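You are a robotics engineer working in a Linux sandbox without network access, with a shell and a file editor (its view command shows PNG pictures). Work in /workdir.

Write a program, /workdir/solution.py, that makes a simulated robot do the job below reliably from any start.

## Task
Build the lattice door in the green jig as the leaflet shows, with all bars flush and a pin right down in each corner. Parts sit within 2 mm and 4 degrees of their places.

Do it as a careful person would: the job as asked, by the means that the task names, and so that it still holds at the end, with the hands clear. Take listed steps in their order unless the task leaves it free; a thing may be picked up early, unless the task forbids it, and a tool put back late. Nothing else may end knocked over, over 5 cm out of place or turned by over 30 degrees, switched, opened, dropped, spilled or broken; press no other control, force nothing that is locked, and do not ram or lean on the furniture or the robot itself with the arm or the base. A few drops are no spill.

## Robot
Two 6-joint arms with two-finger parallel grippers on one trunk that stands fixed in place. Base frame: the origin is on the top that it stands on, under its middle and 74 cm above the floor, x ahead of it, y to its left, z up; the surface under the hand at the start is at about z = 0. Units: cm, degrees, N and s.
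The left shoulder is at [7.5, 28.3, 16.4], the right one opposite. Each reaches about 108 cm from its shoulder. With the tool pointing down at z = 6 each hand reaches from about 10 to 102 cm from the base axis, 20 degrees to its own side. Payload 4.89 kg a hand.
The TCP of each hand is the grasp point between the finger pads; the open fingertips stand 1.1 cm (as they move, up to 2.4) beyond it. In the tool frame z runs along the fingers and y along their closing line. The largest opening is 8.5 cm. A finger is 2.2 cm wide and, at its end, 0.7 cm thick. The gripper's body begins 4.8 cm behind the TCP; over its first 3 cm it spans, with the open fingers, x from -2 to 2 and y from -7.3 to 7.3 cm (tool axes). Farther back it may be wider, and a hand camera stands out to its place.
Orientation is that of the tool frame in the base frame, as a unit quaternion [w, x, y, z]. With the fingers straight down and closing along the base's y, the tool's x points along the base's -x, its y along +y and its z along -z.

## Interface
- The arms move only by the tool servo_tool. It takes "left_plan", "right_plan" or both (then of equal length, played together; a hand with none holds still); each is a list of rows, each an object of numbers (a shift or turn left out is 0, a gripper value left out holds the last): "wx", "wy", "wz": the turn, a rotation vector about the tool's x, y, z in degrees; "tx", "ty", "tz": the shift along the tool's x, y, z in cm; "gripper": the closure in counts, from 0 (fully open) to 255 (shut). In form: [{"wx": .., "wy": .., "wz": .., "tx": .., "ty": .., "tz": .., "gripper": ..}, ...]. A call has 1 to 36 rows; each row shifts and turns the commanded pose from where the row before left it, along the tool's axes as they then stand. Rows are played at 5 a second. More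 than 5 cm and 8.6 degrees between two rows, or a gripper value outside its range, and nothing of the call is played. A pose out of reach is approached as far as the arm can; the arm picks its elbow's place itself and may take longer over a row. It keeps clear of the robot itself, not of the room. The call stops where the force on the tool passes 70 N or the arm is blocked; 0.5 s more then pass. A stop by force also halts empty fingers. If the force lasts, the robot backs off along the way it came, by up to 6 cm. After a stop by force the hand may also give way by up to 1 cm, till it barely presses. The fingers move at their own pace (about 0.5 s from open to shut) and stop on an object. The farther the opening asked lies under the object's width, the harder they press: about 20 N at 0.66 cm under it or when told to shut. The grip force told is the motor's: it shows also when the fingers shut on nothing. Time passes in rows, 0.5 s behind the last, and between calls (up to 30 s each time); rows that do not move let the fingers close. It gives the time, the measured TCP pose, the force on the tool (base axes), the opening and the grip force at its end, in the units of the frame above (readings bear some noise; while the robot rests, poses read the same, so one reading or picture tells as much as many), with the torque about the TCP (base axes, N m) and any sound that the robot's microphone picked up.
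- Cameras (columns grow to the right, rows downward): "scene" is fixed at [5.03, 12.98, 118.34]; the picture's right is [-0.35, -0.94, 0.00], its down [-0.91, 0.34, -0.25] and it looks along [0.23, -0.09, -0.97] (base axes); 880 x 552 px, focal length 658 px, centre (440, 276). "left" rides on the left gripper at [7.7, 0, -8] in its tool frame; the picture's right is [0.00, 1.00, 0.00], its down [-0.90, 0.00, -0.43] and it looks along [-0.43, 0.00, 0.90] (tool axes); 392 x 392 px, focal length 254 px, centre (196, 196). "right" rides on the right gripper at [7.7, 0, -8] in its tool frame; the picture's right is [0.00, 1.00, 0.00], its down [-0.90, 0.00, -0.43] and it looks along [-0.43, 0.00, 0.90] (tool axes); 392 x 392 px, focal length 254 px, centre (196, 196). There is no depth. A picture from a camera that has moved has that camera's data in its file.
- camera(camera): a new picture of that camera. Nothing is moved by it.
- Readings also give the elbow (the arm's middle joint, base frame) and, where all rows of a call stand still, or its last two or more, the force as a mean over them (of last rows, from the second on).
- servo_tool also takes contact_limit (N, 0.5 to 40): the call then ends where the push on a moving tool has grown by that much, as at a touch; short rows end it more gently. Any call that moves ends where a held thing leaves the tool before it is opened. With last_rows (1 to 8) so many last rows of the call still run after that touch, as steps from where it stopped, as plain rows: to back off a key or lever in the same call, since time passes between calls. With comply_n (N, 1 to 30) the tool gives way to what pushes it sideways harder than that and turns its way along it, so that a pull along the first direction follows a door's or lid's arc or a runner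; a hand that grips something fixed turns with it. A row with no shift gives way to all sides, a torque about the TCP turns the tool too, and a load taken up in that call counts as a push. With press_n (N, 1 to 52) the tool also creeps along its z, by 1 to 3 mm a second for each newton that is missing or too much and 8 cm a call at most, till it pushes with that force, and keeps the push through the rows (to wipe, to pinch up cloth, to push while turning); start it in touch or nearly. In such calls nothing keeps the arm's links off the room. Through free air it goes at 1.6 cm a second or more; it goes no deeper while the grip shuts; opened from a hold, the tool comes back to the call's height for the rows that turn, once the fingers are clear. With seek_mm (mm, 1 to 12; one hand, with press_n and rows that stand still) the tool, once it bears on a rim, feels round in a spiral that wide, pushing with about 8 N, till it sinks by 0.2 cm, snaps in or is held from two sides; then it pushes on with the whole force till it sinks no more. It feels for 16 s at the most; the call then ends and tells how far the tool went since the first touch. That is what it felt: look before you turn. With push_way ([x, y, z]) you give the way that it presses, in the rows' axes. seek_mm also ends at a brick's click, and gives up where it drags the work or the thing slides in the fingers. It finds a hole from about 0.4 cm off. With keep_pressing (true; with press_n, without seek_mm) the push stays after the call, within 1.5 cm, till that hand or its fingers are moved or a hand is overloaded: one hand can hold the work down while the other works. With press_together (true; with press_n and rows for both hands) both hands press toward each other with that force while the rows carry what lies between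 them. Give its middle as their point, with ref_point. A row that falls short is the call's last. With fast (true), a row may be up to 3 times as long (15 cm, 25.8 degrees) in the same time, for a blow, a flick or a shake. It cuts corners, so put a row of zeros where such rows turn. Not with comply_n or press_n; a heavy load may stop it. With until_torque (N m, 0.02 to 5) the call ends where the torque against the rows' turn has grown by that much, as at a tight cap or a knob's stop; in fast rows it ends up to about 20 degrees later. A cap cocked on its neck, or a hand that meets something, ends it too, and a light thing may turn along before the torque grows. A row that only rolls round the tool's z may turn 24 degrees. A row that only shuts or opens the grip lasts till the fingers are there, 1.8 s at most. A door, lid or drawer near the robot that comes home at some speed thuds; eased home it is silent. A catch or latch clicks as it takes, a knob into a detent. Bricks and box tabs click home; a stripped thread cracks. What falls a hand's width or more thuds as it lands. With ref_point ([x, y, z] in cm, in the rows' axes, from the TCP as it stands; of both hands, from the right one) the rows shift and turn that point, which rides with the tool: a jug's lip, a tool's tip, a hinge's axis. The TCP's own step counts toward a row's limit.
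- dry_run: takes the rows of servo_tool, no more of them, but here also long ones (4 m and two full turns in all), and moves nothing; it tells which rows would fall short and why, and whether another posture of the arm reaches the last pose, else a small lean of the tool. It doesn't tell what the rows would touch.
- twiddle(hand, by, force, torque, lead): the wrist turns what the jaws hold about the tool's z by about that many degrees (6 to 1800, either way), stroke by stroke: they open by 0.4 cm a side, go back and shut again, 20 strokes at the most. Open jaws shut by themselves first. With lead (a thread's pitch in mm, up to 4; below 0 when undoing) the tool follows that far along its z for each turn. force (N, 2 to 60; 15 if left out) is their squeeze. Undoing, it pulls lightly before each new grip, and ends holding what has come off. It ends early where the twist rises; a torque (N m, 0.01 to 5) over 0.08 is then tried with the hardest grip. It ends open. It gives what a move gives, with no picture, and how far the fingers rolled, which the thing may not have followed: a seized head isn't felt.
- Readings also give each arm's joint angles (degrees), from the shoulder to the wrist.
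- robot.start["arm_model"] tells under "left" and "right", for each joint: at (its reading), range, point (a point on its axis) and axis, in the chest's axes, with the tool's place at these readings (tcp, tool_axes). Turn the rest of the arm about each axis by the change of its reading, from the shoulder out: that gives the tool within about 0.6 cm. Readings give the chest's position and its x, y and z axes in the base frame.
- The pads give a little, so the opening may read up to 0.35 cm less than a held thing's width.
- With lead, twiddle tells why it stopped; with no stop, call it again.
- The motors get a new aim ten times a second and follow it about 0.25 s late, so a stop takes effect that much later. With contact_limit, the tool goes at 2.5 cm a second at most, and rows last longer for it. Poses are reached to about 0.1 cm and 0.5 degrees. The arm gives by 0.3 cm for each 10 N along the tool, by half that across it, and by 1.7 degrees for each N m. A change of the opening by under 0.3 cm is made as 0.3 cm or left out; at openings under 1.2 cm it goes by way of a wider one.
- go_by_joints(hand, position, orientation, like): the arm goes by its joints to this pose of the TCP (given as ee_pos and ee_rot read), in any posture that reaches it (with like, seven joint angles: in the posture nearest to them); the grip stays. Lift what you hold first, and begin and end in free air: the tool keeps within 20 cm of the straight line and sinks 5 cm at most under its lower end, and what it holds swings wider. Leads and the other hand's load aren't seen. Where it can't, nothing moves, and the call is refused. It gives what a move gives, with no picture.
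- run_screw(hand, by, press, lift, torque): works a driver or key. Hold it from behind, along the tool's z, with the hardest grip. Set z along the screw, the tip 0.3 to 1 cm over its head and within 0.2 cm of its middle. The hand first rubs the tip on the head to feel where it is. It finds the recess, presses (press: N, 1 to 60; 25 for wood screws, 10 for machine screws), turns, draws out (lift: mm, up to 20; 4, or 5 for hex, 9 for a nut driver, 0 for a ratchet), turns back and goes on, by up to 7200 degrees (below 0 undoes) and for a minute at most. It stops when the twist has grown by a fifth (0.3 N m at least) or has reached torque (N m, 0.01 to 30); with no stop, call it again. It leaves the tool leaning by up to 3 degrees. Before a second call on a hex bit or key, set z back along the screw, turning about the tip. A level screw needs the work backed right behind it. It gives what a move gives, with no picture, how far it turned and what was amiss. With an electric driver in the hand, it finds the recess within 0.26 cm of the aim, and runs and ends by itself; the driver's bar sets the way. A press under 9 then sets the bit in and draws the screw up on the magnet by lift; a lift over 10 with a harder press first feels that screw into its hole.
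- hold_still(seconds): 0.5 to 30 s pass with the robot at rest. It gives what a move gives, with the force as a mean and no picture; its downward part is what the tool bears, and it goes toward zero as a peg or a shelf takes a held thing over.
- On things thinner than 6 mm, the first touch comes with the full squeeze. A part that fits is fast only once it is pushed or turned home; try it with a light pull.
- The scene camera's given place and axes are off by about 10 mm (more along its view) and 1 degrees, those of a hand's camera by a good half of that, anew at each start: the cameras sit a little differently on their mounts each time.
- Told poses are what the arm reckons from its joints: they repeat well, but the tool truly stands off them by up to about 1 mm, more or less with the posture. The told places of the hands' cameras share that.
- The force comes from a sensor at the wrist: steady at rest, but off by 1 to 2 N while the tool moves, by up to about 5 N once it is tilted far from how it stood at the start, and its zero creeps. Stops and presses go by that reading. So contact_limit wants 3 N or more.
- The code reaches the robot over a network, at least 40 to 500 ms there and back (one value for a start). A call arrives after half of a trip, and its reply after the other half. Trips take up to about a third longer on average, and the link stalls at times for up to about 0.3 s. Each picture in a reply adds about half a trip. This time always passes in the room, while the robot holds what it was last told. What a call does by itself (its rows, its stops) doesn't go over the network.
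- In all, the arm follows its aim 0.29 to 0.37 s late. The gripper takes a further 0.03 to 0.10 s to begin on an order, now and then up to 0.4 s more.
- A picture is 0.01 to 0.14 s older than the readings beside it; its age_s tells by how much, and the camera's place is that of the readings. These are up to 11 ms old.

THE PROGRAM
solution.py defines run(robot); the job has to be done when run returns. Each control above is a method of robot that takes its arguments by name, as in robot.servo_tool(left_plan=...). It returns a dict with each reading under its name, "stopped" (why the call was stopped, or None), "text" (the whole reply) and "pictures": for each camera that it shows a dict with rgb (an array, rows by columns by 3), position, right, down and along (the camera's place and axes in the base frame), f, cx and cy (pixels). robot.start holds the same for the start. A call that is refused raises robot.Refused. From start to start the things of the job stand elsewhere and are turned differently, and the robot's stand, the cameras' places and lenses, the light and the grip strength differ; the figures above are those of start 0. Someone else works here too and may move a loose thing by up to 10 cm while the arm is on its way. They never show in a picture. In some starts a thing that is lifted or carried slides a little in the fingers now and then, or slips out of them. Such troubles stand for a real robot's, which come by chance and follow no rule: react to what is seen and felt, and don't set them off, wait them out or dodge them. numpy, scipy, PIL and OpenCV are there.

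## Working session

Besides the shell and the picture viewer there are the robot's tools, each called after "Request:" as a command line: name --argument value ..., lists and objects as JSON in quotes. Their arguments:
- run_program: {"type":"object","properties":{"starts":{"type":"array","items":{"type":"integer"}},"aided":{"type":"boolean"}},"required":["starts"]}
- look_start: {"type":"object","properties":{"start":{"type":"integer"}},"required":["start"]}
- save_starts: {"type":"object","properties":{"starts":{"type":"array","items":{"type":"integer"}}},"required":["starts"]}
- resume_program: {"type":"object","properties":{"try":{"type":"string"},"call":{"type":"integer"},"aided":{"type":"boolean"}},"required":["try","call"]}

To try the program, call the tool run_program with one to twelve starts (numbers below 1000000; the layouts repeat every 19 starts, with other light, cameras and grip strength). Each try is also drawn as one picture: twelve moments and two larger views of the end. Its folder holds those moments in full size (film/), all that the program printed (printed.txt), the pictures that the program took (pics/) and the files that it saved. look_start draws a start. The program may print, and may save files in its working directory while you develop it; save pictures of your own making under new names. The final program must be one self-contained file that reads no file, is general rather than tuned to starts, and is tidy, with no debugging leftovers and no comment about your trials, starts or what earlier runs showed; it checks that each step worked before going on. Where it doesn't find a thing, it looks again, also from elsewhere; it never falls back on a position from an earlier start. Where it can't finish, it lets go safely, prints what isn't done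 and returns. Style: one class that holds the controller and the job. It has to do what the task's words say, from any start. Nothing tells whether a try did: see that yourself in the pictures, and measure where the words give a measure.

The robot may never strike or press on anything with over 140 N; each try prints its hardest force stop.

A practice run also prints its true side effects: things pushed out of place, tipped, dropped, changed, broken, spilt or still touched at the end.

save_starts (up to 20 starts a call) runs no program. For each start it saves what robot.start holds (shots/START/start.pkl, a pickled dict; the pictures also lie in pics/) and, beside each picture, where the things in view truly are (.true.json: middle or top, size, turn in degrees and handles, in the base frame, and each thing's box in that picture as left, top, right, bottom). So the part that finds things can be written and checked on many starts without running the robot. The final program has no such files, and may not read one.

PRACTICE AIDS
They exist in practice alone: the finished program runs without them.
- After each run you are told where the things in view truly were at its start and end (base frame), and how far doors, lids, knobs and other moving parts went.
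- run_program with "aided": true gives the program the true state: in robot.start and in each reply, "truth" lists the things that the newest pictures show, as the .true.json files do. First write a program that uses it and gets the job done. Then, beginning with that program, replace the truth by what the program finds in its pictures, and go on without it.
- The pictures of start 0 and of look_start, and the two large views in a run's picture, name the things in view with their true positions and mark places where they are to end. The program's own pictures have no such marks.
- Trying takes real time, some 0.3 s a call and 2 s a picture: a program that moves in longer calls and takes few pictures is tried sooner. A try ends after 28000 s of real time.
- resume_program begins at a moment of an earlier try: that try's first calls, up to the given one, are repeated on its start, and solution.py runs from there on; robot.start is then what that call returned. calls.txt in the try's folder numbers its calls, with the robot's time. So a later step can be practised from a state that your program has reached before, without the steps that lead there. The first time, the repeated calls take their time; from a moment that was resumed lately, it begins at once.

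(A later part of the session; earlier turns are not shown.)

```bash
cd /workdir && cat src/b_vision.py
```

```text
# ---------------------------------------------------------------- pictures

def ramp(values, low, high):
    return np.clip((values - low) / (high - low), 0, 1)


def chroma_of(rgb):
    """The logarithms of red over green and of green over blue."""
    return -np.diff(np.log(rgb + 4), axis=-1)


def colour_cast(rgb):
    """The chroma of the grey table, which fills most of a picture from high up."""
    chroma = chroma_of(cv2.blur(rgb, (5, 5)))[rgb.mean(2) > 70]
    cast = np.zeros(2)
    for width in (0.25, 0.15, 0.08, 0.05, 0.05):
        near = norm(chroma - cast, axis=1) < width
        if near.any():
            cast = np.median(chroma[near], axis=0)
    return cast


def colour_layers(rgb, cast):
    """The smoothed picture, and maps from 0 to 1 of the colours of the job's things."""
    smooth = cv2.GaussianBlur(rgb, (0, 0), 0.6)
    red, yellow = np.moveaxis(chroma_of(smooth) - cast, -1, 0).astype(np.float32)
    lit = ramp(smooth.max(2), 14, 28)
    bright = ramp(smooth.max(2) / np.median(smooth.max(2)), 0.7, 1.1)
    return {'rgb': smooth,
            'white': ramp(smooth.min(2), 0, 255) * ramp(-np.hypot(red, yellow), -0.2, -0.12),
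            'green': ramp(-red, 0.1, 0.3) * lit,
            'red': ramp(red, 0.11, 0.26) * ramp(red - yellow, -0.12, -0.02) * lit,
            'wood': ramp(yellow, 0.06, 0.16) * ramp(yellow - red, 0, 0.05) * ramp(red, -0.12, -0.02) * bright}


def pixels_of(shot, points):
    """Where points of the base frame show in a picture."""
    local = placed(inv(shot.camera), points)
    return shot.f * local[..., :2] / np.maximum(local[..., 2:], 0.1) + shot.centre


def on_plane(shot, pixels, height):
    """The points at a height that show at these pixels."""
    rays = np.c_[(pixels - shot.centre) / shot.f, np.ones(len(pixels))] @ shot.camera[:3, :3].T
    eye = shot.camera[:3, 3]
    return eye + rays * (height - eye[2]) / np.minimum(rays[:, 2:], -0.05)


def sample(image, pixels):
    order = np.moveaxis(pixels[..., ::-1], -1, 0)
    if image.ndim == 2:
        return ndimage.map_coordinates(image, order, order=1)
    return np.stack([ndimage.map_coordinates(plane, order, order=1) for plane in image.transpose(2, 0, 1)], -1)


def cover(mask, shot, points):
    """Paints the hull of those points that lie before the camera."""
    points = points[placed(inv(shot.camera), points)[:, 2] > 1]
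    if len(points):
        cv2.fillConvexPoly(mask, cv2.convexHull(pixels_of(shot, points).round().astype(np.int32)), 1)


def free_view(shot, margin):
    """A map that is 1 where the robot does not cover the picture."""
    covered = np.zeros(shot.layers['rgb'].shape[:2], np.uint8)
    for hull in gripper_hulls(shot.opening):
        cover(covered, shot, placed(shot.tool, hull))
    cover(covered, shot, shoulder_hull(shot.hand, shot.tool))
    covered[[0, -1]] = covered[:, [0, -1]] = 1
    return (cv2.distanceTransform(1 - covered, cv2.DIST_L2, 3) > margin).astype(np.float32)


def covered_by(shot, things, lowest=0.01):
    """A map that is 1 where these things show, as far as they lie above a height."""
    covered = np.zeros(shot.free.shape, np.uint8)
    for shape, pose in things:
        for bounds in shape.boxes:
            corners = placed(pose, corners_of(bounds))
            cover(covered, shot, corners[corners[:, 2] > lowest])
    return covered


def singled_out(shots, shape, known):
    """Copies of the shots in which the shape's colour is left only to loose things. Their map
    'clear' is 0 where a known thing of that colour shows. Pins are darker than the frame's top."""
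    copies, square = [], np.ones((3, 3))
    alike = [(kind, pose) for kind, pose in known if kind.colour == shape.colour]
    for shot in shots:
        colour, covered = shot.layers[shape.colour], covered_by(shot, alike)
        if shape.colour == 'wood':
            covered |= covered_by(shot, [thing for thing in known if thing[0] is JIG], 1.5)
        covered = cv2.dilate(covered, square)
        if shape is PIN:
            tops = cv2.erode(covered_by(shot, [thing for thing in alike if thing[0] is not PIN], 2.9), square)
            tops &= 1 - cv2.dilate(covered_by(shot, [thing for thing in alike if thing[0] is PIN], 2.9), square)
            red = shot.layers['rgb'][..., 0]
            dark = ramp(-red / (cv2.morphologyEx(red, cv2.MORPH_CLOSE, np.ones((21, 21))) + 1), -0.85, -0.7)
            colour, covered = colour * np.where(tops, dark, 1), covered & (1 - tops)
        clear = shot.free * (1 - covered)
        layers = {**shot.layers, shape.colour: np.float32(colour * (1 - covered))}
        copies.append(Record(**{**vars(shot), 'layers': layers, 'clear': clear}))
    return copies


def hidden(points, eye, shape, pose):
    """Which points have the shape between them and the eye."""
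    points, eye = placed(inv(pose), points), placed(inv(pose), eye)
    rays = unit(eye - points)
    rays[np.abs(rays) < 1e-9] = 1e-9
    cuts = (shape.boxes[None] - points[:, None, :, None]) / rays[:, None, :, None]
    enter, leave = cuts.min(3).max(2), cuts.max(3).min(2)
    return (leave - np.maximum(enter, 0) > 0.01).any(1)


# ---------------------------------------------------------------- fitting shapes to pictures

def pin_outline(shot, pose):
    """Points on a pin's outline, with the outline's direction there."""
    pixels = pixels_of(shot, placed(pose, PIN.rings))
    hull = cv2.convexHull(pixels.astype(np.float32), returnPoints=False)[:, 0]
    starts, ends = PIN.rings[hull], PIN.rings[np.roll(hull, -1)]
    counts = np.maximum(1, norm(ends - starts, axis=1) // 0.1).astype(int)
    points = [a + (b - a) * (k + 0.5) / n for a, b, n in zip(starts, ends, counts) for k in range(n)]
    return np.array(points), np.repeat(unit(ends - starts), counts, axis=0)


def visible_edges(shot, shape, pose, outline_only, others):
    """The shape's edge points in view, the edges' directions, and their pixels and normals in the picture."""
    eye = shot.camera[:3, 3]
    if shape is PIN:
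        points, ways = pin_outline(shot, pose)
    else:
        points, ways, first, second = shape.edges.transpose(1, 0, 2)
        sight = placed(inv(pose), eye) - points
        keep = (sight * first).sum(1) * (sight * second).sum(1) < 0 if outline_only else slice(None)
        points, ways = points[keep], ways[keep]
        others = [(shape, pose), *others]
    pixels = pixels_of(shot, placed(pose, points))
    keep = sample(shot.free, pixels) > 0.5
    for other in others:
        keep[keep] = ~hidden(placed(pose, points[keep]), eye, *other)
    points, ways, pixels = points[keep], ways[keep], pixels[keep]
    along = unit(pixels_of(shot, placed(pose, points + 0.01 * ways)) - pixels)
    normals = along[:, ::-1] * (1, -1)
    if outline_only or shape is PIN:
        return points, ways, pixels, normals
    i, j = cKDTree(pixels).query_pairs(4.2, output_type='ndarray').T
    across = np.abs(((pixels[i] - pixels[j]) * normals[i]).sum(1))
    blurred = (across > 0.3) & (across < 3) & (np.abs((along[i] * along[j]).sum(1)) > 0.9)
    keep = ~np.isin(np.arange(len(points)), np.r_[i[blurred], j[blurred]])
    return points[keep], ways[keep], pixels[keep], normals[keep]


def nearest_edges(image, pixels, normals, reach):
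    """For each pixel, the offset along its normal to the likeliest edge, and that edge's contrast."""
    offsets = np.arange(-reach - 1.5, reach + 1.6, 0.5)
    if not len(pixels):
        return np.zeros(0), np.zeros(0)
    lines = pixels[:, None] + offsets[:, None] * normals[:, None]
    along = (normals[:, ::-1] * (1, -1))[:, None]
    profiles = np.mean([cv2.remap(image, (lines + k * along).astype(np.float32), None, cv2.INTER_LANCZOS4,
                                  borderMode=cv2.BORDER_REPLICATE) for k in (-1, 0, 1)], axis=0)
    slopes = norm(np.atleast_3d(profiles[:, 4:] - profiles[:, :-4]), axis=2)
    before, here, after = slopes[:, :-2], slopes[:, 1:-1], slopes[:, 2:]
    peaks = here * ((here >= before) & (here > after))
    best = np.arange(len(pixels)), np.argmax(peaks * np.exp(-(offsets[3:-3] / reach) ** 2), axis=1)
    bend = np.minimum(before[best] - 2 * here[best] + after[best], -1e-6)
    return offsets[3:-3][best[1]] + np.clip(0.25 * (before[best] - after[best]) / bend, -0.5, 0.5), peaks[best]


def edge_errors(shot, shape, pose, layer, reach, others):
    """How far the picture's edges lie off the shape's (px), their weights, and how the shape's
    edges move with a step of the shape and with a step of the camera."""
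    points, _, pixels, normals = visible_edges(shot, shape, pose, layer != 'rgb', others)
    offsets, contrast = nearest_edges(shot.layers[layer], pixels, normals, reach)
    weights = ramp(contrast, 6, 40) if layer == 'rgb' else ramp(contrast, 0.15, 0.5)
    view = inv(shot.camera) @ pose
    seen = placed(view, points)
    slope = np.c_[normals, -(normals * seen[:, :2]).sum(1) / seen[:, 2]] * shot.f / seen[:, 2:]
    own = slope @ view[:3, :3]
    by_shape = np.c_[own, np.radians(np.cross(points, own))]
    by_camera = -np.c_[slope, np.radians(np.cross(seen, slope))]
    return offsets, weights, np.c_[by_shape, by_camera]


def fit(shots, shape, guess, spread, stages, others=(), mount_spread=None):
    """The pose near the guess that lays the shape's edges on those of the pictures.

    The spread tells how far each of the pose's six numbers may be off, in the shape's axes. A stage
    is a layer and a reach in pixels. With mount_spread the shots' cameras are corrected, too.
    """
    pose = guess
    stiffness = 1 / np.r_[spread, mount_spread or ()] ** 2
    for layer, reach in stages:
        parts = [edge_errors(shot, shape, pose, layer, reach, others) for shot in shots]
        offsets, weights, slopes = (np.concatenate(part) for part in zip(*parts))
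        slopes = slopes[:, :len(stiffness)]
        so_far = np.r_[step_between(guess, pose), step_between(shots[0].tool @ CAMERA_MOUNT, shots[0].camera)]
        change = np.zeros(len(stiffness))
        for scale in np.geomspace(reach, max(reach / 4, 0.4), 6):
            trust = weights / (1 + ((offsets - slopes @ change) / scale) ** 2) ** 2
            change = np.linalg.solve(slopes.T * trust @ slopes + np.diag(stiffness),
                                     slopes.T * trust @ offsets - stiffness * so_far[:len(stiffness)])
        pose = pose @ pose_of(change[:6])
        for shot in shots if mount_spread else ():
            shot.camera = shot.camera @ pose_of(change[6:])
    return pose


def agreement(shots, shape, pose, others=()):
    """For the shape's edge points in view, from 0 to 1, whether the pictures show an edge there:
    those of its lengthwise edges, and those of the crosswise edges in each half."""
    found, groups, axis = [], [], np.argmax(shape.half)
    for shot in shots:
        points, ways, pixels, normals = visible_edges(shot, shape, pose, False, others)
        offsets, contrast = nearest_edges(shot.layers['rgb'], pixels, normals, 1.5)
        found += list(ramp(contrast, 5, 12) * ramp(-np.abs(offsets), -1.2, -0.6))
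        groups += list((np.abs(ways[:, axis]) < 0.7) * (1 + (points[:, axis] > 0)))
    return [np.array(found)[np.array(groups) == group] for group in range(3)]


def score_of(shots, shape, pose, others=(), unseen=0.5):
    """The share of the shape's edges in view that the pictures bear out; for a bar, in the worst group."""
    groups = agreement(shots, shape, pose, others)
    found = np.concatenate(groups)
    shares = [group.mean() if len(group) > 4 else unseen for group in groups if shape is not PIN]
    return min([found.sum() / max(len(found), 40), *shares])


def merit_of(shots, shape, pose, others=()):
    """What speaks for a bar's pose: notches and ends that are seen, less edges that are missed."""
    lengthwise, *crosswise = agreement(shots, shape, pose, others)
    return (np.concatenate(crosswise) - 0.4).sum() - 0.5 * (1 - lengthwise).sum()


def coarse_to_fine(shape, reach):
    """Stages for a fit that begins up to so many pixels off."""
    coarse = [(shape.colour, r) for r in (24, 24, 12, 12, 6, 6, 4) if r <= reach]
    return coarse + [('rgb', r) for r in (3, 2, 1.5, 1.5)]
```

```bash
cd /workdir && cat src/c_find.py
```

```text
# ---------------------------------------------------------------- finding things

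CELL = 0.2


def ground_grid(middle, radius, height, yaw=0):
    steps = np.arange(-radius, radius + CELL / 2, CELL)
    cells = np.stack(np.broadcast_arrays(steps[:, None], steps[None], 0.), -1)
    return placed(frame(middle[0], middle[1], height, yaw), cells)


def top_view(shots, colour, cells):
    """For each cell, from -1 to 1, whether the pictures show the colour there; 0 if none shows it."""
    total, weight = np.zeros(cells.shape[:2]), np.full(cells.shape[:2], 1e-9)
    for shot in shots:
        pixels = pixels_of(shot, cells).astype(np.float32)
        steepness = unit(shot.camera[:3, 3] - cells)[..., 2]
        share = cv2.remap(shot.clear, pixels, None, cv2.INTER_NEAREST) * steepness ** 6
        total += share * (2 * cv2.remap(shot.layers[colour], pixels, None, cv2.INTER_LINEAR) - 1)
        weight += share
    return (total / weight).astype(np.float32)


def find_jig(shots):
    """The rough pose of the green plate, or None."""
    cells = ground_grid((35, 0), 55, 1.2)
    green = cv2.morphologyEx(np.uint8(top_view(shots, 'green', cells) > 0), cv2.MORPH_OPEN, np.ones((7, 7)))
    labels, count = ndimage.label(green)
    for label in range(1, count + 1):
        (x, y), sides, angle = cv2.minAreaRect(cells[labels == label][:, :2].astype(np.float32))
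        if np.abs(np.sort(sides)[::-1] - 2 * JIG.half[:2]).max() < 2.5:
            return frame(x, y, yaw=(angle + 90 * (sides[1] > sides[0])) % 180)
    return None


def find_leaflet(shots, jig):
    """The frame in the middle of the white leaflet's lower edge, beyond the jig; or None."""
    best, leaflet = 0.25, None
    for yaw in range(-16, 17, 2):
        cells = placed(frame(jig[0, 3], jig[1, 3], yaw=yaw), np.stack(np.broadcast_arrays(
            np.arange(13, 36, 0.5)[:, None], np.arange(-45, 45, 1.), 0.), -1))
        votes, seen = np.zeros((2, len(cells) - 3, cells.shape[1]))
        for shot in shots:
            pixels = pixels_of(shot, cells)
            white, free = sample(shot.layers['white'], pixels), sample(shot.free, pixels)
            counted = free[3:] * free[:-3] * (white[:-3] > 0.15)
            votes += counted * (2 * ramp(white[3:] / (white[:-3] + 0.01), 1.05, 1.2) - 1)
            seen += counted
        score = ndimage.uniform_filter(votes / np.maximum(seen, 1), (3, 42), mode='constant')
        row, column = np.unravel_index(score.argmax(), score.shape)
        if score.max() > best:
            best, leaflet = score.max(), frame(*cells[row + 1, column, :2], yaw=yaw)
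    return leaflet


def find_bars(shots, shape, middle, radius):
    """Rough poses of bars of this shape round a place, with scores, the likeliest first."""
    cells = ground_grid(middle, radius + shape.half[0], 2 * shape.half[2])
    view = top_view(shots, shape.colour, cells)
    size, centre = len(view), (len(view) - 1) / 2
    length, width = (2 * np.round(shape.half[:2] / CELL - 0.51).astype(int) + 1).tolist()
    best, best_yaw = np.full(view.shape, -1, np.float32), np.zeros(view.shape)
    for yaw in np.arange(-90, 90, 2):
        turn = cv2.getRotationMatrix2D((centre, centre), -float(yaw), 1)
        turned = cv2.warpAffine(view, turn, (size, size))
        strips, stubs = (cv2.blur(np.maximum(turned, 0), sides) for sides in ((3, length), (width, 11)))
        beside = sum(np.roll(strips, u * (width // 2 + 3), 1) for u in (-1, 1))
        beyond = sum(np.roll(stubs, u * (length // 2 + 12), 0) for u in (-1, 1))
        score = cv2.blur(turned, (width, length)) - 0.4 * beside - 0.15 * beyond
        score = cv2.warpAffine(score, turn, (size, size), flags=cv2.WARP_INVERSE_MAP | cv2.INTER_LINEAR)
        best_yaw[score > best] = yaw
        best = np.maximum(best, score)
    found = []
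    while best.max() > 0.15 and len(found) < 10:
        at = np.unravel_index(best.argmax(), best.shape)
        pose = frame(*cells[at][:2], shape.half[2], best_yaw[at])
        found.append((best[at], pose))
        along, across, _ = np.abs(np.moveaxis(placed(inv(pose), cells), -1, 0))
        alike = np.abs(wrapped(2 * (best_yaw - best_yaw[at]))) < 30
        best[alike & (along < 2 * shape.half[0] - 3) & (across < shape.half[1] + 0.5 + along / 12)] = -1
        best[np.hypot(along, across) < 1] = -1
    return found


def find_pins(shots, middle, radius):
    """Rough poses of pins round a place, with scores, the likeliest first."""
    spots = []
    for shot in shots:
        labels, _ = ndimage.label(cv2.blur(shot.layers['red'] * shot.clear, (3, 3)) > 0.55)
        for pixels in ndimage.value_indices(labels, ignore_value=0).values():
            place = on_plane(shot, np.mean(pixels, axis=1)[None, ::-1], 2)[0]
            area = len(pixels[0]) * (placed(inv(shot.camera), place)[2] / shot.f) ** 2
            if 0.25 < area < 6 and len(pixels[0]) > 6 and norm(place[:2] - middle) < radius:
                spots.append(place)
    found = []
    for spot in spots:
        cells = ground_grid(spot, 1.6, 0)
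        scores = cv2.blur(np.dstack([top_view(shots, 'red', cells + (0, 0, z)) for z in (0.4, 1.6, 2.6, 3.5)]), (3, 3))
        row, column, _ = np.unravel_index(scores.argmax(), scores.shape)
        found.append(((scores.max() + 1) / 2, frame(*cells[row, column, :2], PIN.half[2])))
    distinct = []
    for score, pose in sorted(found, key=lambda pair: -pair[0]):
        if all(norm(pose[:2, 3] - other[:2, 3]) > 2 for _, other in distinct):
            distinct.append((score, pose))
    return distinct


def find_parts(shots, shape, middle, radius):
    return find_pins(shots, middle, radius) if shape is PIN else find_bars(shots, shape, middle, radius)


def mismatch(shape, first, second):
    """How much two poses of a part differ as seen from above, as a length."""
    turn = 0 if shape is PIN else abs(wrapped(2 * (yaw_of(first) - yaw_of(second)))) / 2
    return norm(first[:2, 3] - second[:2, 3]) + turn / 4


def fit_any_face(shots, shape, guess, spread, reach, others=(), on_table=False):
    """The pose of a bar near a guess, on whichever face and end for end."""
    poses = []
    for roll, turn in product((0, 90, 180, 270), (0, 180)):
        start = guess @ frame(yaw=turn, roll=roll)
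        if on_table:
            start[2, 3] = shape.half[1 if roll % 180 else 2]
        turned_spread = np.abs(np.kron(np.eye(2), frame(roll=roll)[:3, :3])) @ spread
        poses.append(fit(shots, shape, start, turned_spread, coarse_to_fine(shape, reach), others))
    return max(poses, key=lambda pose: merit_of(shots, shape, pose, others))


def resting_bar(shot, shape, rough, known):
    """The pose of a bar that lies flat on the table near a rough pose."""
    return fit_any_face([shot], shape, rough, (1, 1, 0.02, 0.1, 0.1, 2), 6, known, on_table=True)


def propped_bar(shots, shape, rough, known):
    """The pose of a bar that lies on other things, from views of different sides."""
    ends = pixels_of(shots[0], placed(rough, np.outer((-1, 1), (shape.half[0], 0, 0)) + (0, 0, shape.half[2])))
    levels = [on_plane(shots[0], ends, height) for height in np.arange(0.6, 7, 0.3)]
    pairs = np.array([(first[0], second[1]) for first, second in product(levels, repeat=2)])
    lines = np.linspace(pairs[:, 0], pairs[:, 1], 40, axis=1)
    shown = np.mean([top_view([shot], shape.colour, lines) for shot in shots[1:]], axis=(0, 2))
    start, end = pairs[shown >= shown.max() - 0.03].mean(0)
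    x, y, z = unit(end - start)
    guess = frame(*(start + end) / 2, np.degrees(np.arctan2(y, x)), -np.degrees(np.arcsin(z)))
    return fit_any_face(shots, shape, guess, (1, 0.5, 0.5, 10, 3, 3), 12, known)


def pin_pose(middle, axis):
    """A pin's pose with its z along the axis, pointing up, and its y level."""
    x, y, z = unit(axis) * np.copysign(1, axis[2])
    return frame(*middle, np.degrees(np.arctan2(y, x)), np.degrees(np.arccos(min(z, 1))))


def resting_pin(shots, rough, known):
    """The pose of a pin near a rough pose, from views of different sides; or None."""
    steps = np.arange(-3, 3.01, 0.12)
    voxels = np.stack(np.meshgrid(steps, steps, steps[4:] + 2.6, indexing='ij'), -1) + (*rough[:2, 3], 0)
    red = np.min([sample(shot.layers['red'] * shot.clear, pixels_of(shot, voxels)) for shot in shots], axis=0) > 0.4
    red[red] = ~inside(voxels[red], known)
    labels, _ = ndimage.label(red)
    clouds = [voxels[labels == label] for label in np.flatnonzero(np.bincount(labels.ravel()) > 150) if label]
    scored = []
    for cloud in sorted(clouds, key=len)[-3:]:
        middle = cloud.mean(0)
        axis = np.linalg.svd(cloud - middle, full_matrices=False)[2][0]
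        level = min((0.4, 1.6, 3, 3.4), key=lambda height: abs(height - middle[2]))
        guesses = [(0.12, frame(*middle[:2], z), (0.5, 0.5, 0.02, 0.1, 0.1, 0.01)) for z in (1.6, 2, 2.8)]
        guesses += [(0.08, pin_pose((*middle[:2], level), axis * (1, 1, 0.001)), (0.02, 0.5, 0.5, 15, 0.1, 0.01)),
                    (0, pin_pose(middle, axis), (0.5, 0.5, 0.5, 15, 15, 0.01))]
        for bonus, guess, spread in guesses:
            pose = fit(shots, PIN, guess, spread, coarse_to_fine(PIN, 6), known)
            pose = pin_pose(pose[:3, 3], pose[:3, 2])
            away = norm(pose[:2, 3] - rough[:2, 3])
            scored.append((score_of(shots, PIN, pose, known) + bonus - away / 20, pose))
    return max(scored, key=lambda pair: pair[0])[1] if scored else None
```

```bash
cd /workdir && cat src/d_motion.py
```

```text
# ---------------------------------------------------------------- planning moves

def unwound(hand, tool):
    """A tool pose as its place, its yaw as the wrist's joint has to reach it, and its lean."""
    x, y, z, w = Rotation.from_matrix((tool @ DOWN)[:3, :3]).as_quat()
    heading = wrist_of(hand, tool)[1]
    yaw = heading + wrapped(np.degrees(2 * np.arctan2(z, w)) - heading)
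    lean = step_between(frame(yaw=yaw), tool @ DOWN)[3:5]
    return np.r_[tool[:3, 3], yaw, lean]


def wound(states):
    """The tool poses for rows of such six numbers."""
    turns = (Rotation.from_euler('z', states[:, 3:4], degrees=True)
             * Rotation.from_rotvec(np.c_[states[:, 4:], np.zeros(len(states))], degrees=True))
    tools = np.tile(np.eye(4), (len(states), 1, 1))
    tools[:, :3, :3], tools[:, :3, 3] = turns.as_matrix(), states[:, :3]
    return tools @ DOWN


def path_through(states, stride=4.0, turn=8.0):
    """Tool poses, one for each row, from the first state on through the others."""
    dense = []
    for start, end in zip(states, states[1:]):
        change = end - start
        count = int(np.ceil(max(norm(change[:3]) / stride, norm(change[3:]) / turn, 1e-3)))
        dense += list(np.linspace(start, end, count + 1)[1:])
    return wound(np.array(dense))


def rows_for(start, tools):
    steps = [step_between(a, b) for a, b in zip([start, *tools], tools)]
    return [dict(zip(('tx', 'ty', 'tz', 'wx', 'wy', 'wz'), step.tolist())) for step in steps]


def hand_balls(opening):
    """Balls (x, y, z, radius) in the tool's frame that stand for the hand; the first four are the fingertips."""
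    side, tip = opening / 2, tip_length(opening)
    pairs = [(0.9, side + 0.3, tip - 0.2, 0.2), (-0.9, side + 0.3, tip - 0.2, 0.2), (0, side + 1.2, -3, 1.6),
             (0, max(side + 1.3, 3.8), -6.5, 2), (8, 1, -9.5, 2.3)]
    trunk = [(0, 0, z, 4.3) for z in (-11, -15, -19, -24)]
    return np.array([(x, u * y, z, radius) for x, y, z, radius in pairs for u in (-1, 1)] + trunk)


def part_balls(shape, held):
    """Balls in the tool's frame that stand for a held part."""
    axis = np.argmax(shape.half)
    radius = np.delete(shape.half, axis).min()
    middles = np.outer(np.linspace(-1, 1, 9) * (shape.half[axis] - radius), np.eye(3)[axis])
    return np.c_[placed(held, middles), np.full(9, radius)]


def gap_to_rod(points, start, end, radius):
    start, way = np.asarray(start), np.subtract(end, start)
    share = np.clip(((points - start) * way).sum(-1) / (way * way).sum(-1), 0, 1)
    return norm(points - start - share[..., None] * way, axis=-1) - radius


def gap_to_stand(points):
    """Distances from points to the arms' bases and the camera mast."""
    rods = [((*base, 0), (*base, 17), 7) for base in BASES.values()]
    rods += [((0, 0, 0), (0, 0, 8), 4.5), ((-11, 0, 12), (5.5, 0, 12), 3), ((0, -2.7, 11), (-16, -2.7, 78), 2)]
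    return np.min([gap_to_rod(points, *rod) for rod in rods], axis=0)


def slack(hand, tools):
    """For each tool pose, how far the arm is from folding up, stretching out or meeting the parked one."""
    radius, heading = wrist_of(hand, tools)
    ahead = np.c_[np.cos(np.radians(heading)), np.sin(np.radians(heading))]
    tcp, fingers = tools[:, :3, 3], tools[:, :3, 2]
    wrist = tcp - 24.2 * fingers
    link = 10 * unit(np.c_[-fingers[:, 2], (fingers[:, :2] * ahead).sum(1)])
    forearm = np.c_[np.sqrt(np.maximum(radius ** 2 - 13.3 ** 2, 0)), wrist[:, 2]] - link
    span = norm(forearm - (0, 16.4), axis=1)
    shoulder = np.c_[BASES[hand] + 14 * SIDES[hand] * ahead[:, ::-1] * (1, -1), np.full(len(tools), 16.4)]
    axis = np.linspace(tcp, wrist, 5)
    mirror = np.array([1, -SIDES[hand], 1])
    return np.min([span - 15.6, 80 - span, forearm[:, 1] - 10, gap_to_rod(shoulder, tcp, wrist, 15.3),
                   norm(tcp[:, :2] - BASES[hand], axis=1) - 12,
                   gap_to_rod(axis, mirror * (7.2, 28, 16), mirror * (7.2, 28, 58), 15).min(0),
                   gap_to_rod(axis, mirror * (51, 33, 58), mirror * (51, 33, 82), 13).min(0)], axis=0)


def gap_to_leaflet(leaflet, points):
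    """Distances from points to the leaning leaflet, whose frame lies in the middle of its lower edge."""
    back, side, up = np.moveaxis(placed(inv(leaflet), points), -1, 0)
    return np.max([0.5 * up - 0.866 * back, np.abs(side) - 21, up - 26.5], axis=0)


def carried(tools, points):
    """Points of the tool's frame in the base frame, a row for each tool pose."""
    return np.einsum('nij,mj->nmi', tools[:, :3, :3], points[:, :3]) + tools[:, None, :3, 3]


def lowest(tools, balls):
    return (carried(tools, balls)[..., 2] - balls[:, 3]).min(1)


def room(hand, tools, balls, leaflet):
    """For each tool pose, how much room is left round the balls and within the arm's reach."""
    points = carried(tools, balls)
    gaps = np.minimum(gap_to_stand(points), gap_to_leaflet(leaflet, points)) - balls[:, 3]
    return np.minimum(gaps.min(1), slack(hand, tools) + 1)


def route(hand, start, goal, balls, leaflet):
    """The tool poses of a short way from start to goal that keeps clear of things."""
    first, last = unwound(hand, start), unwound(hand, goal)
    wanted = min(2, room(hand, np.array([start, goal]), balls, leaflet).min() - 0.2)
    ways = [[first, last]]
    for x, y, shares in product(range(16, 57, 8), range(-72, 73, 8), ((0, 0), (0, 1), (0.5, 0.5), (1, 1))):
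        ways.append([first, *(np.r_[x, y, (first + share * (last - first))[2:]] for share in shares), last])

    def duration(way):
        changes = np.diff(way, axis=0)
        return np.hypot(norm(changes[:, :3], axis=1) / 4, norm(changes[:, 3:], axis=1) / 8).sum()

    best_room, best_way = -np.inf, None
    for way in sorted(ways, key=duration):
        least = room(hand, path_through(way, 2, 5), balls, leaflet).min()
        if least > best_room:
            best_room, best_way = least, way
        if least >= wanted:
            break
    return path_through(best_way)


def view_pose(target, distance, yaw, pitch):
    """The tool pose from which the camera has the target in the middle of its picture."""
    return frame(*target, yaw, pitch) @ DOWN @ rigid(-placed(CAMERA_MOUNT, (0, 0, distance)), np.eye(3))


def twist_of(hand, tools):
    """How far the wrist's last joint is turned."""
    upright = tools @ DOWN
    yaws = np.arctan2(upright[..., 1, 0] - upright[..., 0, 1], upright[..., 0, 0] + upright[..., 1, 1])
    return wrapped(np.degrees(yaws) - wrist_of(hand, tools)[1])


def awkwardness(hand, tools, opening, leaflet):
    """For each tool pose, a cost that grows as room gets tight, the wrist nears its stop or the hand lies flat."""
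    balls = hand_balls(opening)
    tight = np.maximum(2 - room(hand, tools, balls, leaflet), 0) + np.maximum(4 - lowest(tools, balls[4:]), 0)
    twist = np.abs(twist_of(hand, tools))
    return tight + tight ** 2 + twist / 150 + np.maximum(twist - 165, 0) * 5 + 100 * (tools[:, 2, 2] > -0.55)


# ---------------------------------------------------------------- grasps

def pinch(x, height, yaw, pitch):
    """The tool's pose in a part's frame, with the fingertips at x toward the camera and at a height."""
    return frame(yaw=yaw) @ frame(-x, 0, height, pitch=pitch) @ DOWN @ frame(z=-tip_length(0))


def corner_drop(pitch):
    return FINGER_HALF_WIDTH * abs(np.sin(np.radians(pitch)))


def bar_grasps(shape):
    """Ways to hold a bar by any face, each with its cost. Unless the face is its top, room is left for a second hand."""
    steps = np.r_[0, 1.9, 4, 5.9, np.arange(8, shape.half[0], 2)]
    for roll, x, pitch, yaw in product((0, 90, 180, 270), np.unique([steps, -steps]),
                                       (0, 10, -10, 24, -24, 36, -36), (0, 180)):
        height = 0.2 - shape.half[1 if roll % 180 else 2] + corner_drop(pitch)
        cost = abs(abs(x) - 4 * (roll != 0)) / 2 + abs(pitch) / 10 + 3 * (roll == 180)
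        yield cost, frame(roll=roll) @ pinch(x, height, yaw, pitch)


def pin_grasps():
    """Ways to hold a pin by either end, or across its middle or end to end as it lies, each with its cost."""
    choices = [(0, 0.45, pitch) for pitch in (0, 12, 24, 36, 48)]
    choices += [(0, 0.1, 48), (0, -0.1, 48), (0, -0.3, 48), (0.25, 0.3, 36), (0.5, 0.3, 48)]
    for (x, height, pitch), u, yaw, end in product(choices, (1, -1), range(0, 360, 15), (0, 180)):
        if pitch or u == 1:
            yield pitch / 10 + 2 * x + 4 * (0.45 - height), frame(roll=end) @ pinch(-u * x, height, yaw, u * pitch)
    for x, yaw in product((0, 0.8, -0.8), (0, 90, 180, 270)):
        yield abs(x), frame(pitch=-90) @ pinch(x, -0.25, yaw, 0)


def width_in(shape, grasp):
    """How wide a part is between the fingers."""
    return 2 * shape.half[np.argmax(np.abs(grasp[:3, 1]))]


def can_seat(shape, grasp):
    """Whether a part held like this can go into its place. A short bar's fingers go between the long bars."""
    if shape is PIN:
        return abs(grasp[2, 2]) > 0.5
    along = abs(placed(grasp, (0, 0, tip_length(0)))[0])
    if shape is SHORT_BAR:
        return grasp[2, 2] < -0.96 and min(abs(along - 1.9), abs(along - 5.9)) < 0.6
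    return grasp[2, 2] < -0.7 and along < min(shape.half[0] - 5.3, 8.5)


def grasps_of(shape):
    """All ways to hold a part, as the tool's poses in its frame, with their costs and widths."""
    costs, grasps = map(np.array, zip(*(pin_grasps() if shape is PIN else bar_grasps(shape))))
    costs = costs + [0 if can_seat(shape, grasp) else 10 for grasp in grasps]
    return grasps, costs, np.array([width_in(shape, grasp) for grasp in grasps])


def equal_places(shape, place):
    """The poses of a part that fill its place equally well."""
    count = 24 if shape is PIN else 2 if shape.colour == 'wood' else 1
    ends = (0, 180) if shape is PIN else (0,)
    return np.array([place @ frame(yaw=360 * k / count, roll=end) for k in range(count) for end in ends])


def finger_points(opening):
    """Points in the tool's frame that fill the ends of the open fingers."""
    sides = np.outer((-1, 1), opening / 2 + np.array((0.05, 0.45, 0.85))).ravel()
    return np.array(list(product(np.linspace(-1.2, 1.2, 5), sides, tip_length(opening) - np.arange(4))))


def obstruction(tools, opening, shots, known):
    """For each tool pose, a cost that grows as the open fingers meet the table, known things or seen ones."""
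    fingers = carried(tools, finger_points(opening))
    blocked = inside(fingers, known)
    for colour, top in (('red', 1.8), ('red', 3), ('wood', 1.2)):
        spots = fingers * (1, 1, 0) + (0, 0, top)
        shown = np.min([top_view([shot], colour, spots) for shot in shots], axis=0) > 0
        blocked |= shown & (fingers[..., 2] < top + 0.1) & (top < 3 or len(shots) > 1)
    return 0.8 * blocked.sum(1) + 100 * np.maximum(0.05 - fingers[..., 2].min(1), 0)


def meeting_pose(giver, own, other):
    """The pose in which a bar is passed on: pointing ahead, each hand's grasp leaning to its own side."""
    first, second = (unit(-grasp[:3, 2] * (0, 1, 1)) for grasp in (own, other))
    up, left = unit(first + second), SIDES[giver] * unit(first - second)
    return rigid((33, 0, 9), [np.cross(left, up), left, up])


def wiggle(radius, swing, rounds):
    """Offsets that feel round a place in growing circles while swinging about the vertical."""
    count = 6 * rounds
    angles, sizes = np.arange(1, count + 1) * 2 * np.pi / 6.4, np.linspace(0.5, 1, count)
    return [frame(s * radius * np.cos(a), s * radius * np.sin(a), yaw=s * swing * np.sin(0.62 * a))
            for a, s in zip(angles, sizes)] + [np.eye(4)]


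def grip(opening):
    """A row that sets the fingers to an opening."""
    return {'gripper': round(255 * (1 - min(opening / WIDE_OPEN, 1)))}


def standoff(tool, least=3):
    """The pose, back along the fingers, from which a grasp is approached."""
    return tool @ frame(z=-max(least, (4.8 - lowest(tool[None], hand_balls(0))[0]) / max(-tool[2, 2], 0.5)))
```

```bash
cd /workdir && sed -n 1,260p src/e_job.py
```

```text
# ---------------------------------------------------------------- the job

PARKING = {'left': frame(51, 33, 58) @ DOWN, 'right': frame(51, -33, 58) @ DOWN}
SURVEY = {'left': [(46, 30), (28, 14), (30, 38), (40, 58)],
          'right': [(48, -50), (28, -56), (24, -36), (16, -18), (20, 2), (46, 12), (46, -20)]}
TRAVEL_HEIGHT = 5.4
FINGER_PLAY = 0.7
FRAME_TOP = 3.0


class LatticeDoor:
    """The controller of both arms and the job of building the door."""

    def __init__(self, robot):
        self.robot = robot
        self.tool, self.opening = {}, {}
        self.take_in(robot.start)
        self.mount = dict.fromkeys(BASES, CAMERA_MOUNT)
        self.cast, self.jig, self.table = {}, {}, {}
        self.leaflet = frame(48, 0)
        self.hand = 'right'
        self.load = None
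        self.surveys, self.leads, self.taken, self.built = [], {}, [], []
        self.fresh_surveys = 0

    def note(self, *words):
        print('   ', *words)

    # ------------------------------------------------------------ moving

    def take_in(self, reply):
        for hand in BASES:
            w, x, y, z = reply[f'{hand}_ee_rot']
            self.tool[hand] = rigid(reply[f'{hand}_ee_pos'], Rotation.from_quat((x, y, z, w)).as_matrix())
            self.opening[hand] = reply[f'{hand}_grip_width']
        return reply

    @property
    def here(self):
        return self.tool[self.hand]

    def play(self, rows, **options):
        """Plays rows with the working hand, in several calls if need be. Returns the last reply."""
        for begin in range(0, len(rows), 36):
            reply = self.take_in(self.robot.servo_tool(**{f'{self.hand}_plan': rows[begin:begin + 36]}, **options))
            if reply['stopped']:
                break
        return reply

    def rows_through(self, goals, stride=4.0):
        return rows_for(self.here, path_through([unwound(self.hand, pose) for pose in (self.here, *goals)], stride))

    def is_at(self, goal, within=0.5):
        error = step_between(self.here, goal)
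        return norm(error[:3]) < within and norm(error[3:]) < 4 * within

    def move(self, *goals, stride=4.0, **options):
        """Goes straight through the goals. Tells whether the hand arrived."""
        self.play(self.rows_through(goals, stride), **options)
        return self.is_at(goals[-1])

    def balls(self, opening=0):
        hand = hand_balls(max(self.opening[self.hand], opening))
        return hand if self.load is None else np.r_[hand, part_balls(self.load.shape, self.load.held)]

    def travel(self, goal, opening=None):
        """Rises clear of the work and goes to the goal round whatever is in the way. Tells whether it arrived."""
        rise = min(TRAVEL_HEIGHT, lowest(goal[None], self.balls())[0]) - lowest(self.here[None], self.balls())[0]
        lifts = [raised(self.here, h) for h in np.linspace(0, rise, int(rise / 2.2) + 2)[1:]] if rise > 0.3 else []
        way = route(self.hand, [self.here, *lifts][-1], goal, self.balls(opening or 0), self.leaflet)
        rows = rows_for(self.here, [*lifts, *way])
        if opening is not None:
            rows[len(lifts)].update(grip(opening))
        self.play(rows)
        return self.is_at(goal)

    def can_reach(self, *goals):
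        rows = self.rows_through(goals, 8)
        return 'fall short' not in self.robot.dry_run(**{f'{self.hand}_plan': rows[:36]})['text']

    def work_with(self, hand):
        """Makes this hand the working one, with the other parked high up."""
        if hand != self.hand:
            self.travel(PARKING[self.hand], WIDE_OPEN)
            self.hand = hand

    def press(self, rows, force):
        return self.play(rows, press_n=force, push_way=(-self.here[2, :3]).tolist())

    def touch(self, place, force):
        """Presses the shut fingertips on a place from above. Returns the height at which they rest."""
        turn = self.here[:3, :3]
        corner = turn @ (FINGER_HALF_WIDTH * np.clip(-10 * turn[2, 0], -1, 1), 0, tip_length(0))
        self.move(rigid(place + (0, 0, 0.25) - corner, turn), stride=1.5, contact_limit=force)
        for _ in range(4):
            before = self.here[2, 3]
            reply = self.press([{}] * 5, force)
            if reply[f'{self.hand}_force'][2] > 0.4 * force or before - self.here[2, 3] < 0.05:
                break
        return self.here[2, 3] + corner[2]

    # ------------------------------------------------------------ looking

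    def shoot(self):
        """A new picture of the hand's camera. Its axes tell the tool's more finely than the readings."""
        hand = self.hand
        picture = self.robot.camera(camera=hand)['pictures'][hand]
        axes = Rotation.from_matrix(np.transpose([picture[name] for name in ('right', 'down', 'along')]))
        self.tool[hand] = tool = rigid(self.here[:3, 3], axes.as_matrix() @ CAMERA_MOUNT[:3, :3].T)
        rgb = np.asarray(picture['rgb'], np.float32)
        if hand not in self.cast:
            self.cast[hand] = colour_cast(rgb)
        shot = Record(hand=hand, tool=tool, camera=tool @ self.mount[hand], opening=self.opening[hand],
                      f=picture['f'], centre=np.array([picture['cx'], picture['cy']]) - 0.5,
                      layers=colour_layers(rgb, self.cast[hand]))
        shot.free = shot.clear = free_view(shot, 3 if hand in self.jig else 16)
        return shot

    def look(self, target, distance, yaw=None, pitch=10, unlike=None):
        """Takes a picture of the target from the easy pose that is most like the one asked."""
        if yaw is None:
            yaw = wrist_of(self.hand, frame(*target))[1]
        choices = np.array(list(product(range(-165, 181, 15), (0, 12, -12, 24, 36, 48), (0, 5, 10))))
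        tools = np.array([view_pose(target, distance + c[2], yaw + c[0], pitch + c[1]) for c in choices])
        costs = np.abs(choices) @ (1 / 40, 1 / 12, 1 / 4) + awkwardness(self.hand, tools, WIDE_OPEN, self.leaflet)
        costs += 5 * np.maximum(TRAVEL_HEIGHT - lowest(tools, hand_balls(WIDE_OPEN)), 0)
        if unlike is not None:
            apart = norm((tools @ CAMERA_MOUNT)[:, :3, 2] - unlike.camera[:3, 2], axis=1)
            costs += 30 * np.maximum(0.6 - apart, 0)
        self.travel(tools[np.argmin(costs)], WIDE_OPEN)
        return self.shoot()

    def calibrate(self):
        """Finds the jig, and from views of it the camera's true place on the hand."""
        hand, shots = self.hand, []
        for x, y in ((36, 0), (36, 18), (36, -18), (46, 0), (26, 0)):
            shots.append(self.look((x, y, 0), 48, 0, 15))
            rough = find_jig(shots)
            if rough is not None:
                break
        else:
            raise RuntimeError('the jig is not to be seen')
        self.leaflet = frame(rough[0, 3] + 17, rough[1, 3])
        shots.append(self.look(rough[:3, 3], 34, -50, 15))
        corners = [placed(rough, (12.5 * u, 8.5 * v, 1.2)) for u, v in ((-1, 1), (-1, -1), (1, -1), (1, 1))]
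        shots += [self.look(corner, 19, yaw, 5) for corner, yaw in zip(corners, (-80, -25, 25, 80))]
        self.travel(frame(*rough[:2, 3], 4.8, yaw=60) @ DOWN, 0)
        self.table[hand] = self.touch(placed(rough, (0, 0, 1.2)), 6) - 1.2
        spread = (3, 3, 0.001, 0.03, 0.03, 3)
        jig = fit(shots, JIG, rough, spread, coarse_to_fine(JIG, 24), mount_spread=(1, 1, 1, 1, 1, 1))
        self.note(hand, 'table', self.table[hand], step_between(np.eye(4), jig), score_of(shots, JIG, jig),
                  step_between(shots[0].tool @ CAMERA_MOUNT, shots[0].camera))
        if score_of(shots, JIG, jig) < 0.6:
            raise RuntimeError('the jig could not be measured')
        self.jig[hand], self.mount[hand] = jig, inv(shots[0].tool) @ shots[0].camera
        self.surveys += shots[:-4]

    def survey(self, shift=(0, 0)):
        """Looks over the working hand's side of the table."""
        self.surveys += [self.look((*np.add(spot, shift), 0), 38, pitch=20) for spot in SURVEY[self.hand]]
        leaflet = find_leaflet(self.surveys, self.jig[self.hand])
        self.leaflet = self.leaflet if leaflet is None else leaflet
        self.note('leaflet', None if leaflet is None else step_between(np.eye(4), leaflet))

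    def known(self):
        """The jig and what is built in it."""
        jig = self.jig[self.hand]
        return [(JIG, jig)] + [(shape, jig @ place) for shape, place in self.built]

    def leads_in(self, shots, shape, middle, radius):
        """Rough poses of loose parts of this shape round a place, with scores, the likeliest first."""
        found = find_parts(shots, shape, middle, radius)
        found = [(score, pose) for score, pose in found if gap_to_leaflet(self.leaflet, pose[:3, 3]) > 0]
        self.note('leads', [(round(float(a), 2), *p[:2, 3].round(1).tolist(), round(yaw_of(p))) for a, p in found])
        return [(score, pose) for score, pose in found if score > 0.25]

    def next_lead(self, shape):
        """The rough pose of a part that has not been tried, from new surveys if need be; or None."""
        while True:
            if shape.name not in self.leads:
                shots = singled_out(self.surveys, shape, self.known() + self.taken)
                found = self.leads_in(shots, shape, (35, 0), 68)
                self.leads[shape.name] = [pose for score, pose in found if score > 0.5 * found[0][0]]
            if self.leads[shape.name]:
                return self.leads[shape.name].pop(0)
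            if self.fresh_surveys == 2:
                return None
            self.fresh_surveys += 1
            self.surveys, self.leads, self.taken = [], {}, []
            for hand in (self.hand, OTHER[self.hand]):
                self.work_with(hand)
                self.survey((-3 * self.fresh_surveys, 4 * SIDES[hand] * self.fresh_surveys))

    def search_near(self, shape, spot):
        """Looks round a place for a part that has gone astray, and makes it the next lead."""
        spot = np.array([*spot[:2], 1])
        heading = wrist_of(self.hand, frame(*spot))[1]
        shots = [self.look(spot, 34, heading + turn, 8) for turn in (-60, 60)]
        found = [self.leads_in(singled_out([shot], shape, self.known()), shape, spot[:2], 24) for shot in shots]
        old = self.leads.setdefault(shape.name, [])
        new = []
        for score, pose in sorted(sum(found, []), key=lambda pair: norm(pair[1][:2, 3] - spot[:2]) / 60 - pair[0]):
            if all(mismatch(shape, pose, other) > 2.5 for other in old + new):
                new.append(pose)
        old[:0] = new[:2]

    def sight(self, shape, lead, distance, yaw, pitch):
        """Takes a picture of a lead. Returns it with the rough poses of the parts that it may be."""
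        shots = singled_out([self.look(lead[:3, 3], distance, yaw, pitch)], shape, self.known())
        found = self.leads_in(shots, shape, lead[:2, 3], 12)
        found.sort(key=lambda pair: mismatch(shape, pair[1], lead) / 25 - pair[0])
        return shots, [pose for _, pose in found[:2]]

    def examine_bar(self, shape, lead):
        """Measures a bar at or near a lead. Returns its pose and the pictures, or None."""
        heading, known = wrist_of(self.hand, lead)[1], self.known()
        yaw = heading + wrapped(2 * (yaw_of(lead) - heading)) / 2
        shots, roughs = self.sight(shape, lead, shape.half[0] + 12, yaw, 20)
        if not roughs:
            return None
        pose = resting_bar(shots[0], shape, roughs[0], known)
        self.note('seen', step_between(np.eye(4), pose), score_of(shots, shape, pose, known))
        if score_of(shots, shape, pose, known) > 0.72:
            return pose, shots
        shots += singled_out([self.look(roughs[0][:3, 3], shape.half[0] + 14, yaw + 90, 0, shots[0])], shape, known)
        poses = [fit_any_face(shots, shape, pose, (1, 1, 0.02, 0.1, 0.1, 2), 6, known, on_table=True)]
        poses += [propped_bar(shots, shape, rough, known) for rough in roughs]
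        for pose in poses:
            self.note('propped', step_between(np.eye(4), pose), score_of(shots, shape, pose, known))
        poses = [pose for pose in poses if score_of(shots, shape, pose, known) > 0.52]
        if poses:
            return max(poses, key=lambda pose: pose[2, 3] / 4 + score_of(shots, shape, pose, known)), shots
        return None

    def examine_pin(self, lead):
        """Measures a pin at or near a lead. Returns its pose and the pictures, or None."""
        heading, known = wrist_of(self.hand, lead)[1], self.known()
        shots, roughs = self.sight(PIN, lead, 20, heading + 40, 0)
        for rough in roughs:
            second = singled_out([self.look(rough[:3, 3], 18, heading - 40, 0, shots[0])], PIN, known)
            pose = resting_pin(shots + second, rough, known)
            if pose is not None:
                self.note('seen', pose[:3, 3], pose[:3, 2], score_of(shots + second, PIN, pose, known))
            if pose is not None and score_of(shots + second, PIN, pose, known) > 0.55:
                return pose, shots + second
        return None

    # ------------------------------------------------------------ taking a part

    def choose_grasp(self, shape, pose, shots, place, failed):
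        """The easiest grasp, in the part's frame, that is clear of other things and serves its place; or None."""
        grasps, costs, widths = grasps_of(shape)
        tools = pose @ grasps
        costs += np.abs(wrapped(twist_of(self.hand, tools) - twist_of(self.hand, self.here))) / 200
        for width in np.unique(widths):
            these = widths == width
            costs[these] += awkwardness(self.hand, tools[these], width + FINGER_PLAY, self.leaflet)
            these &= costs < 100
```

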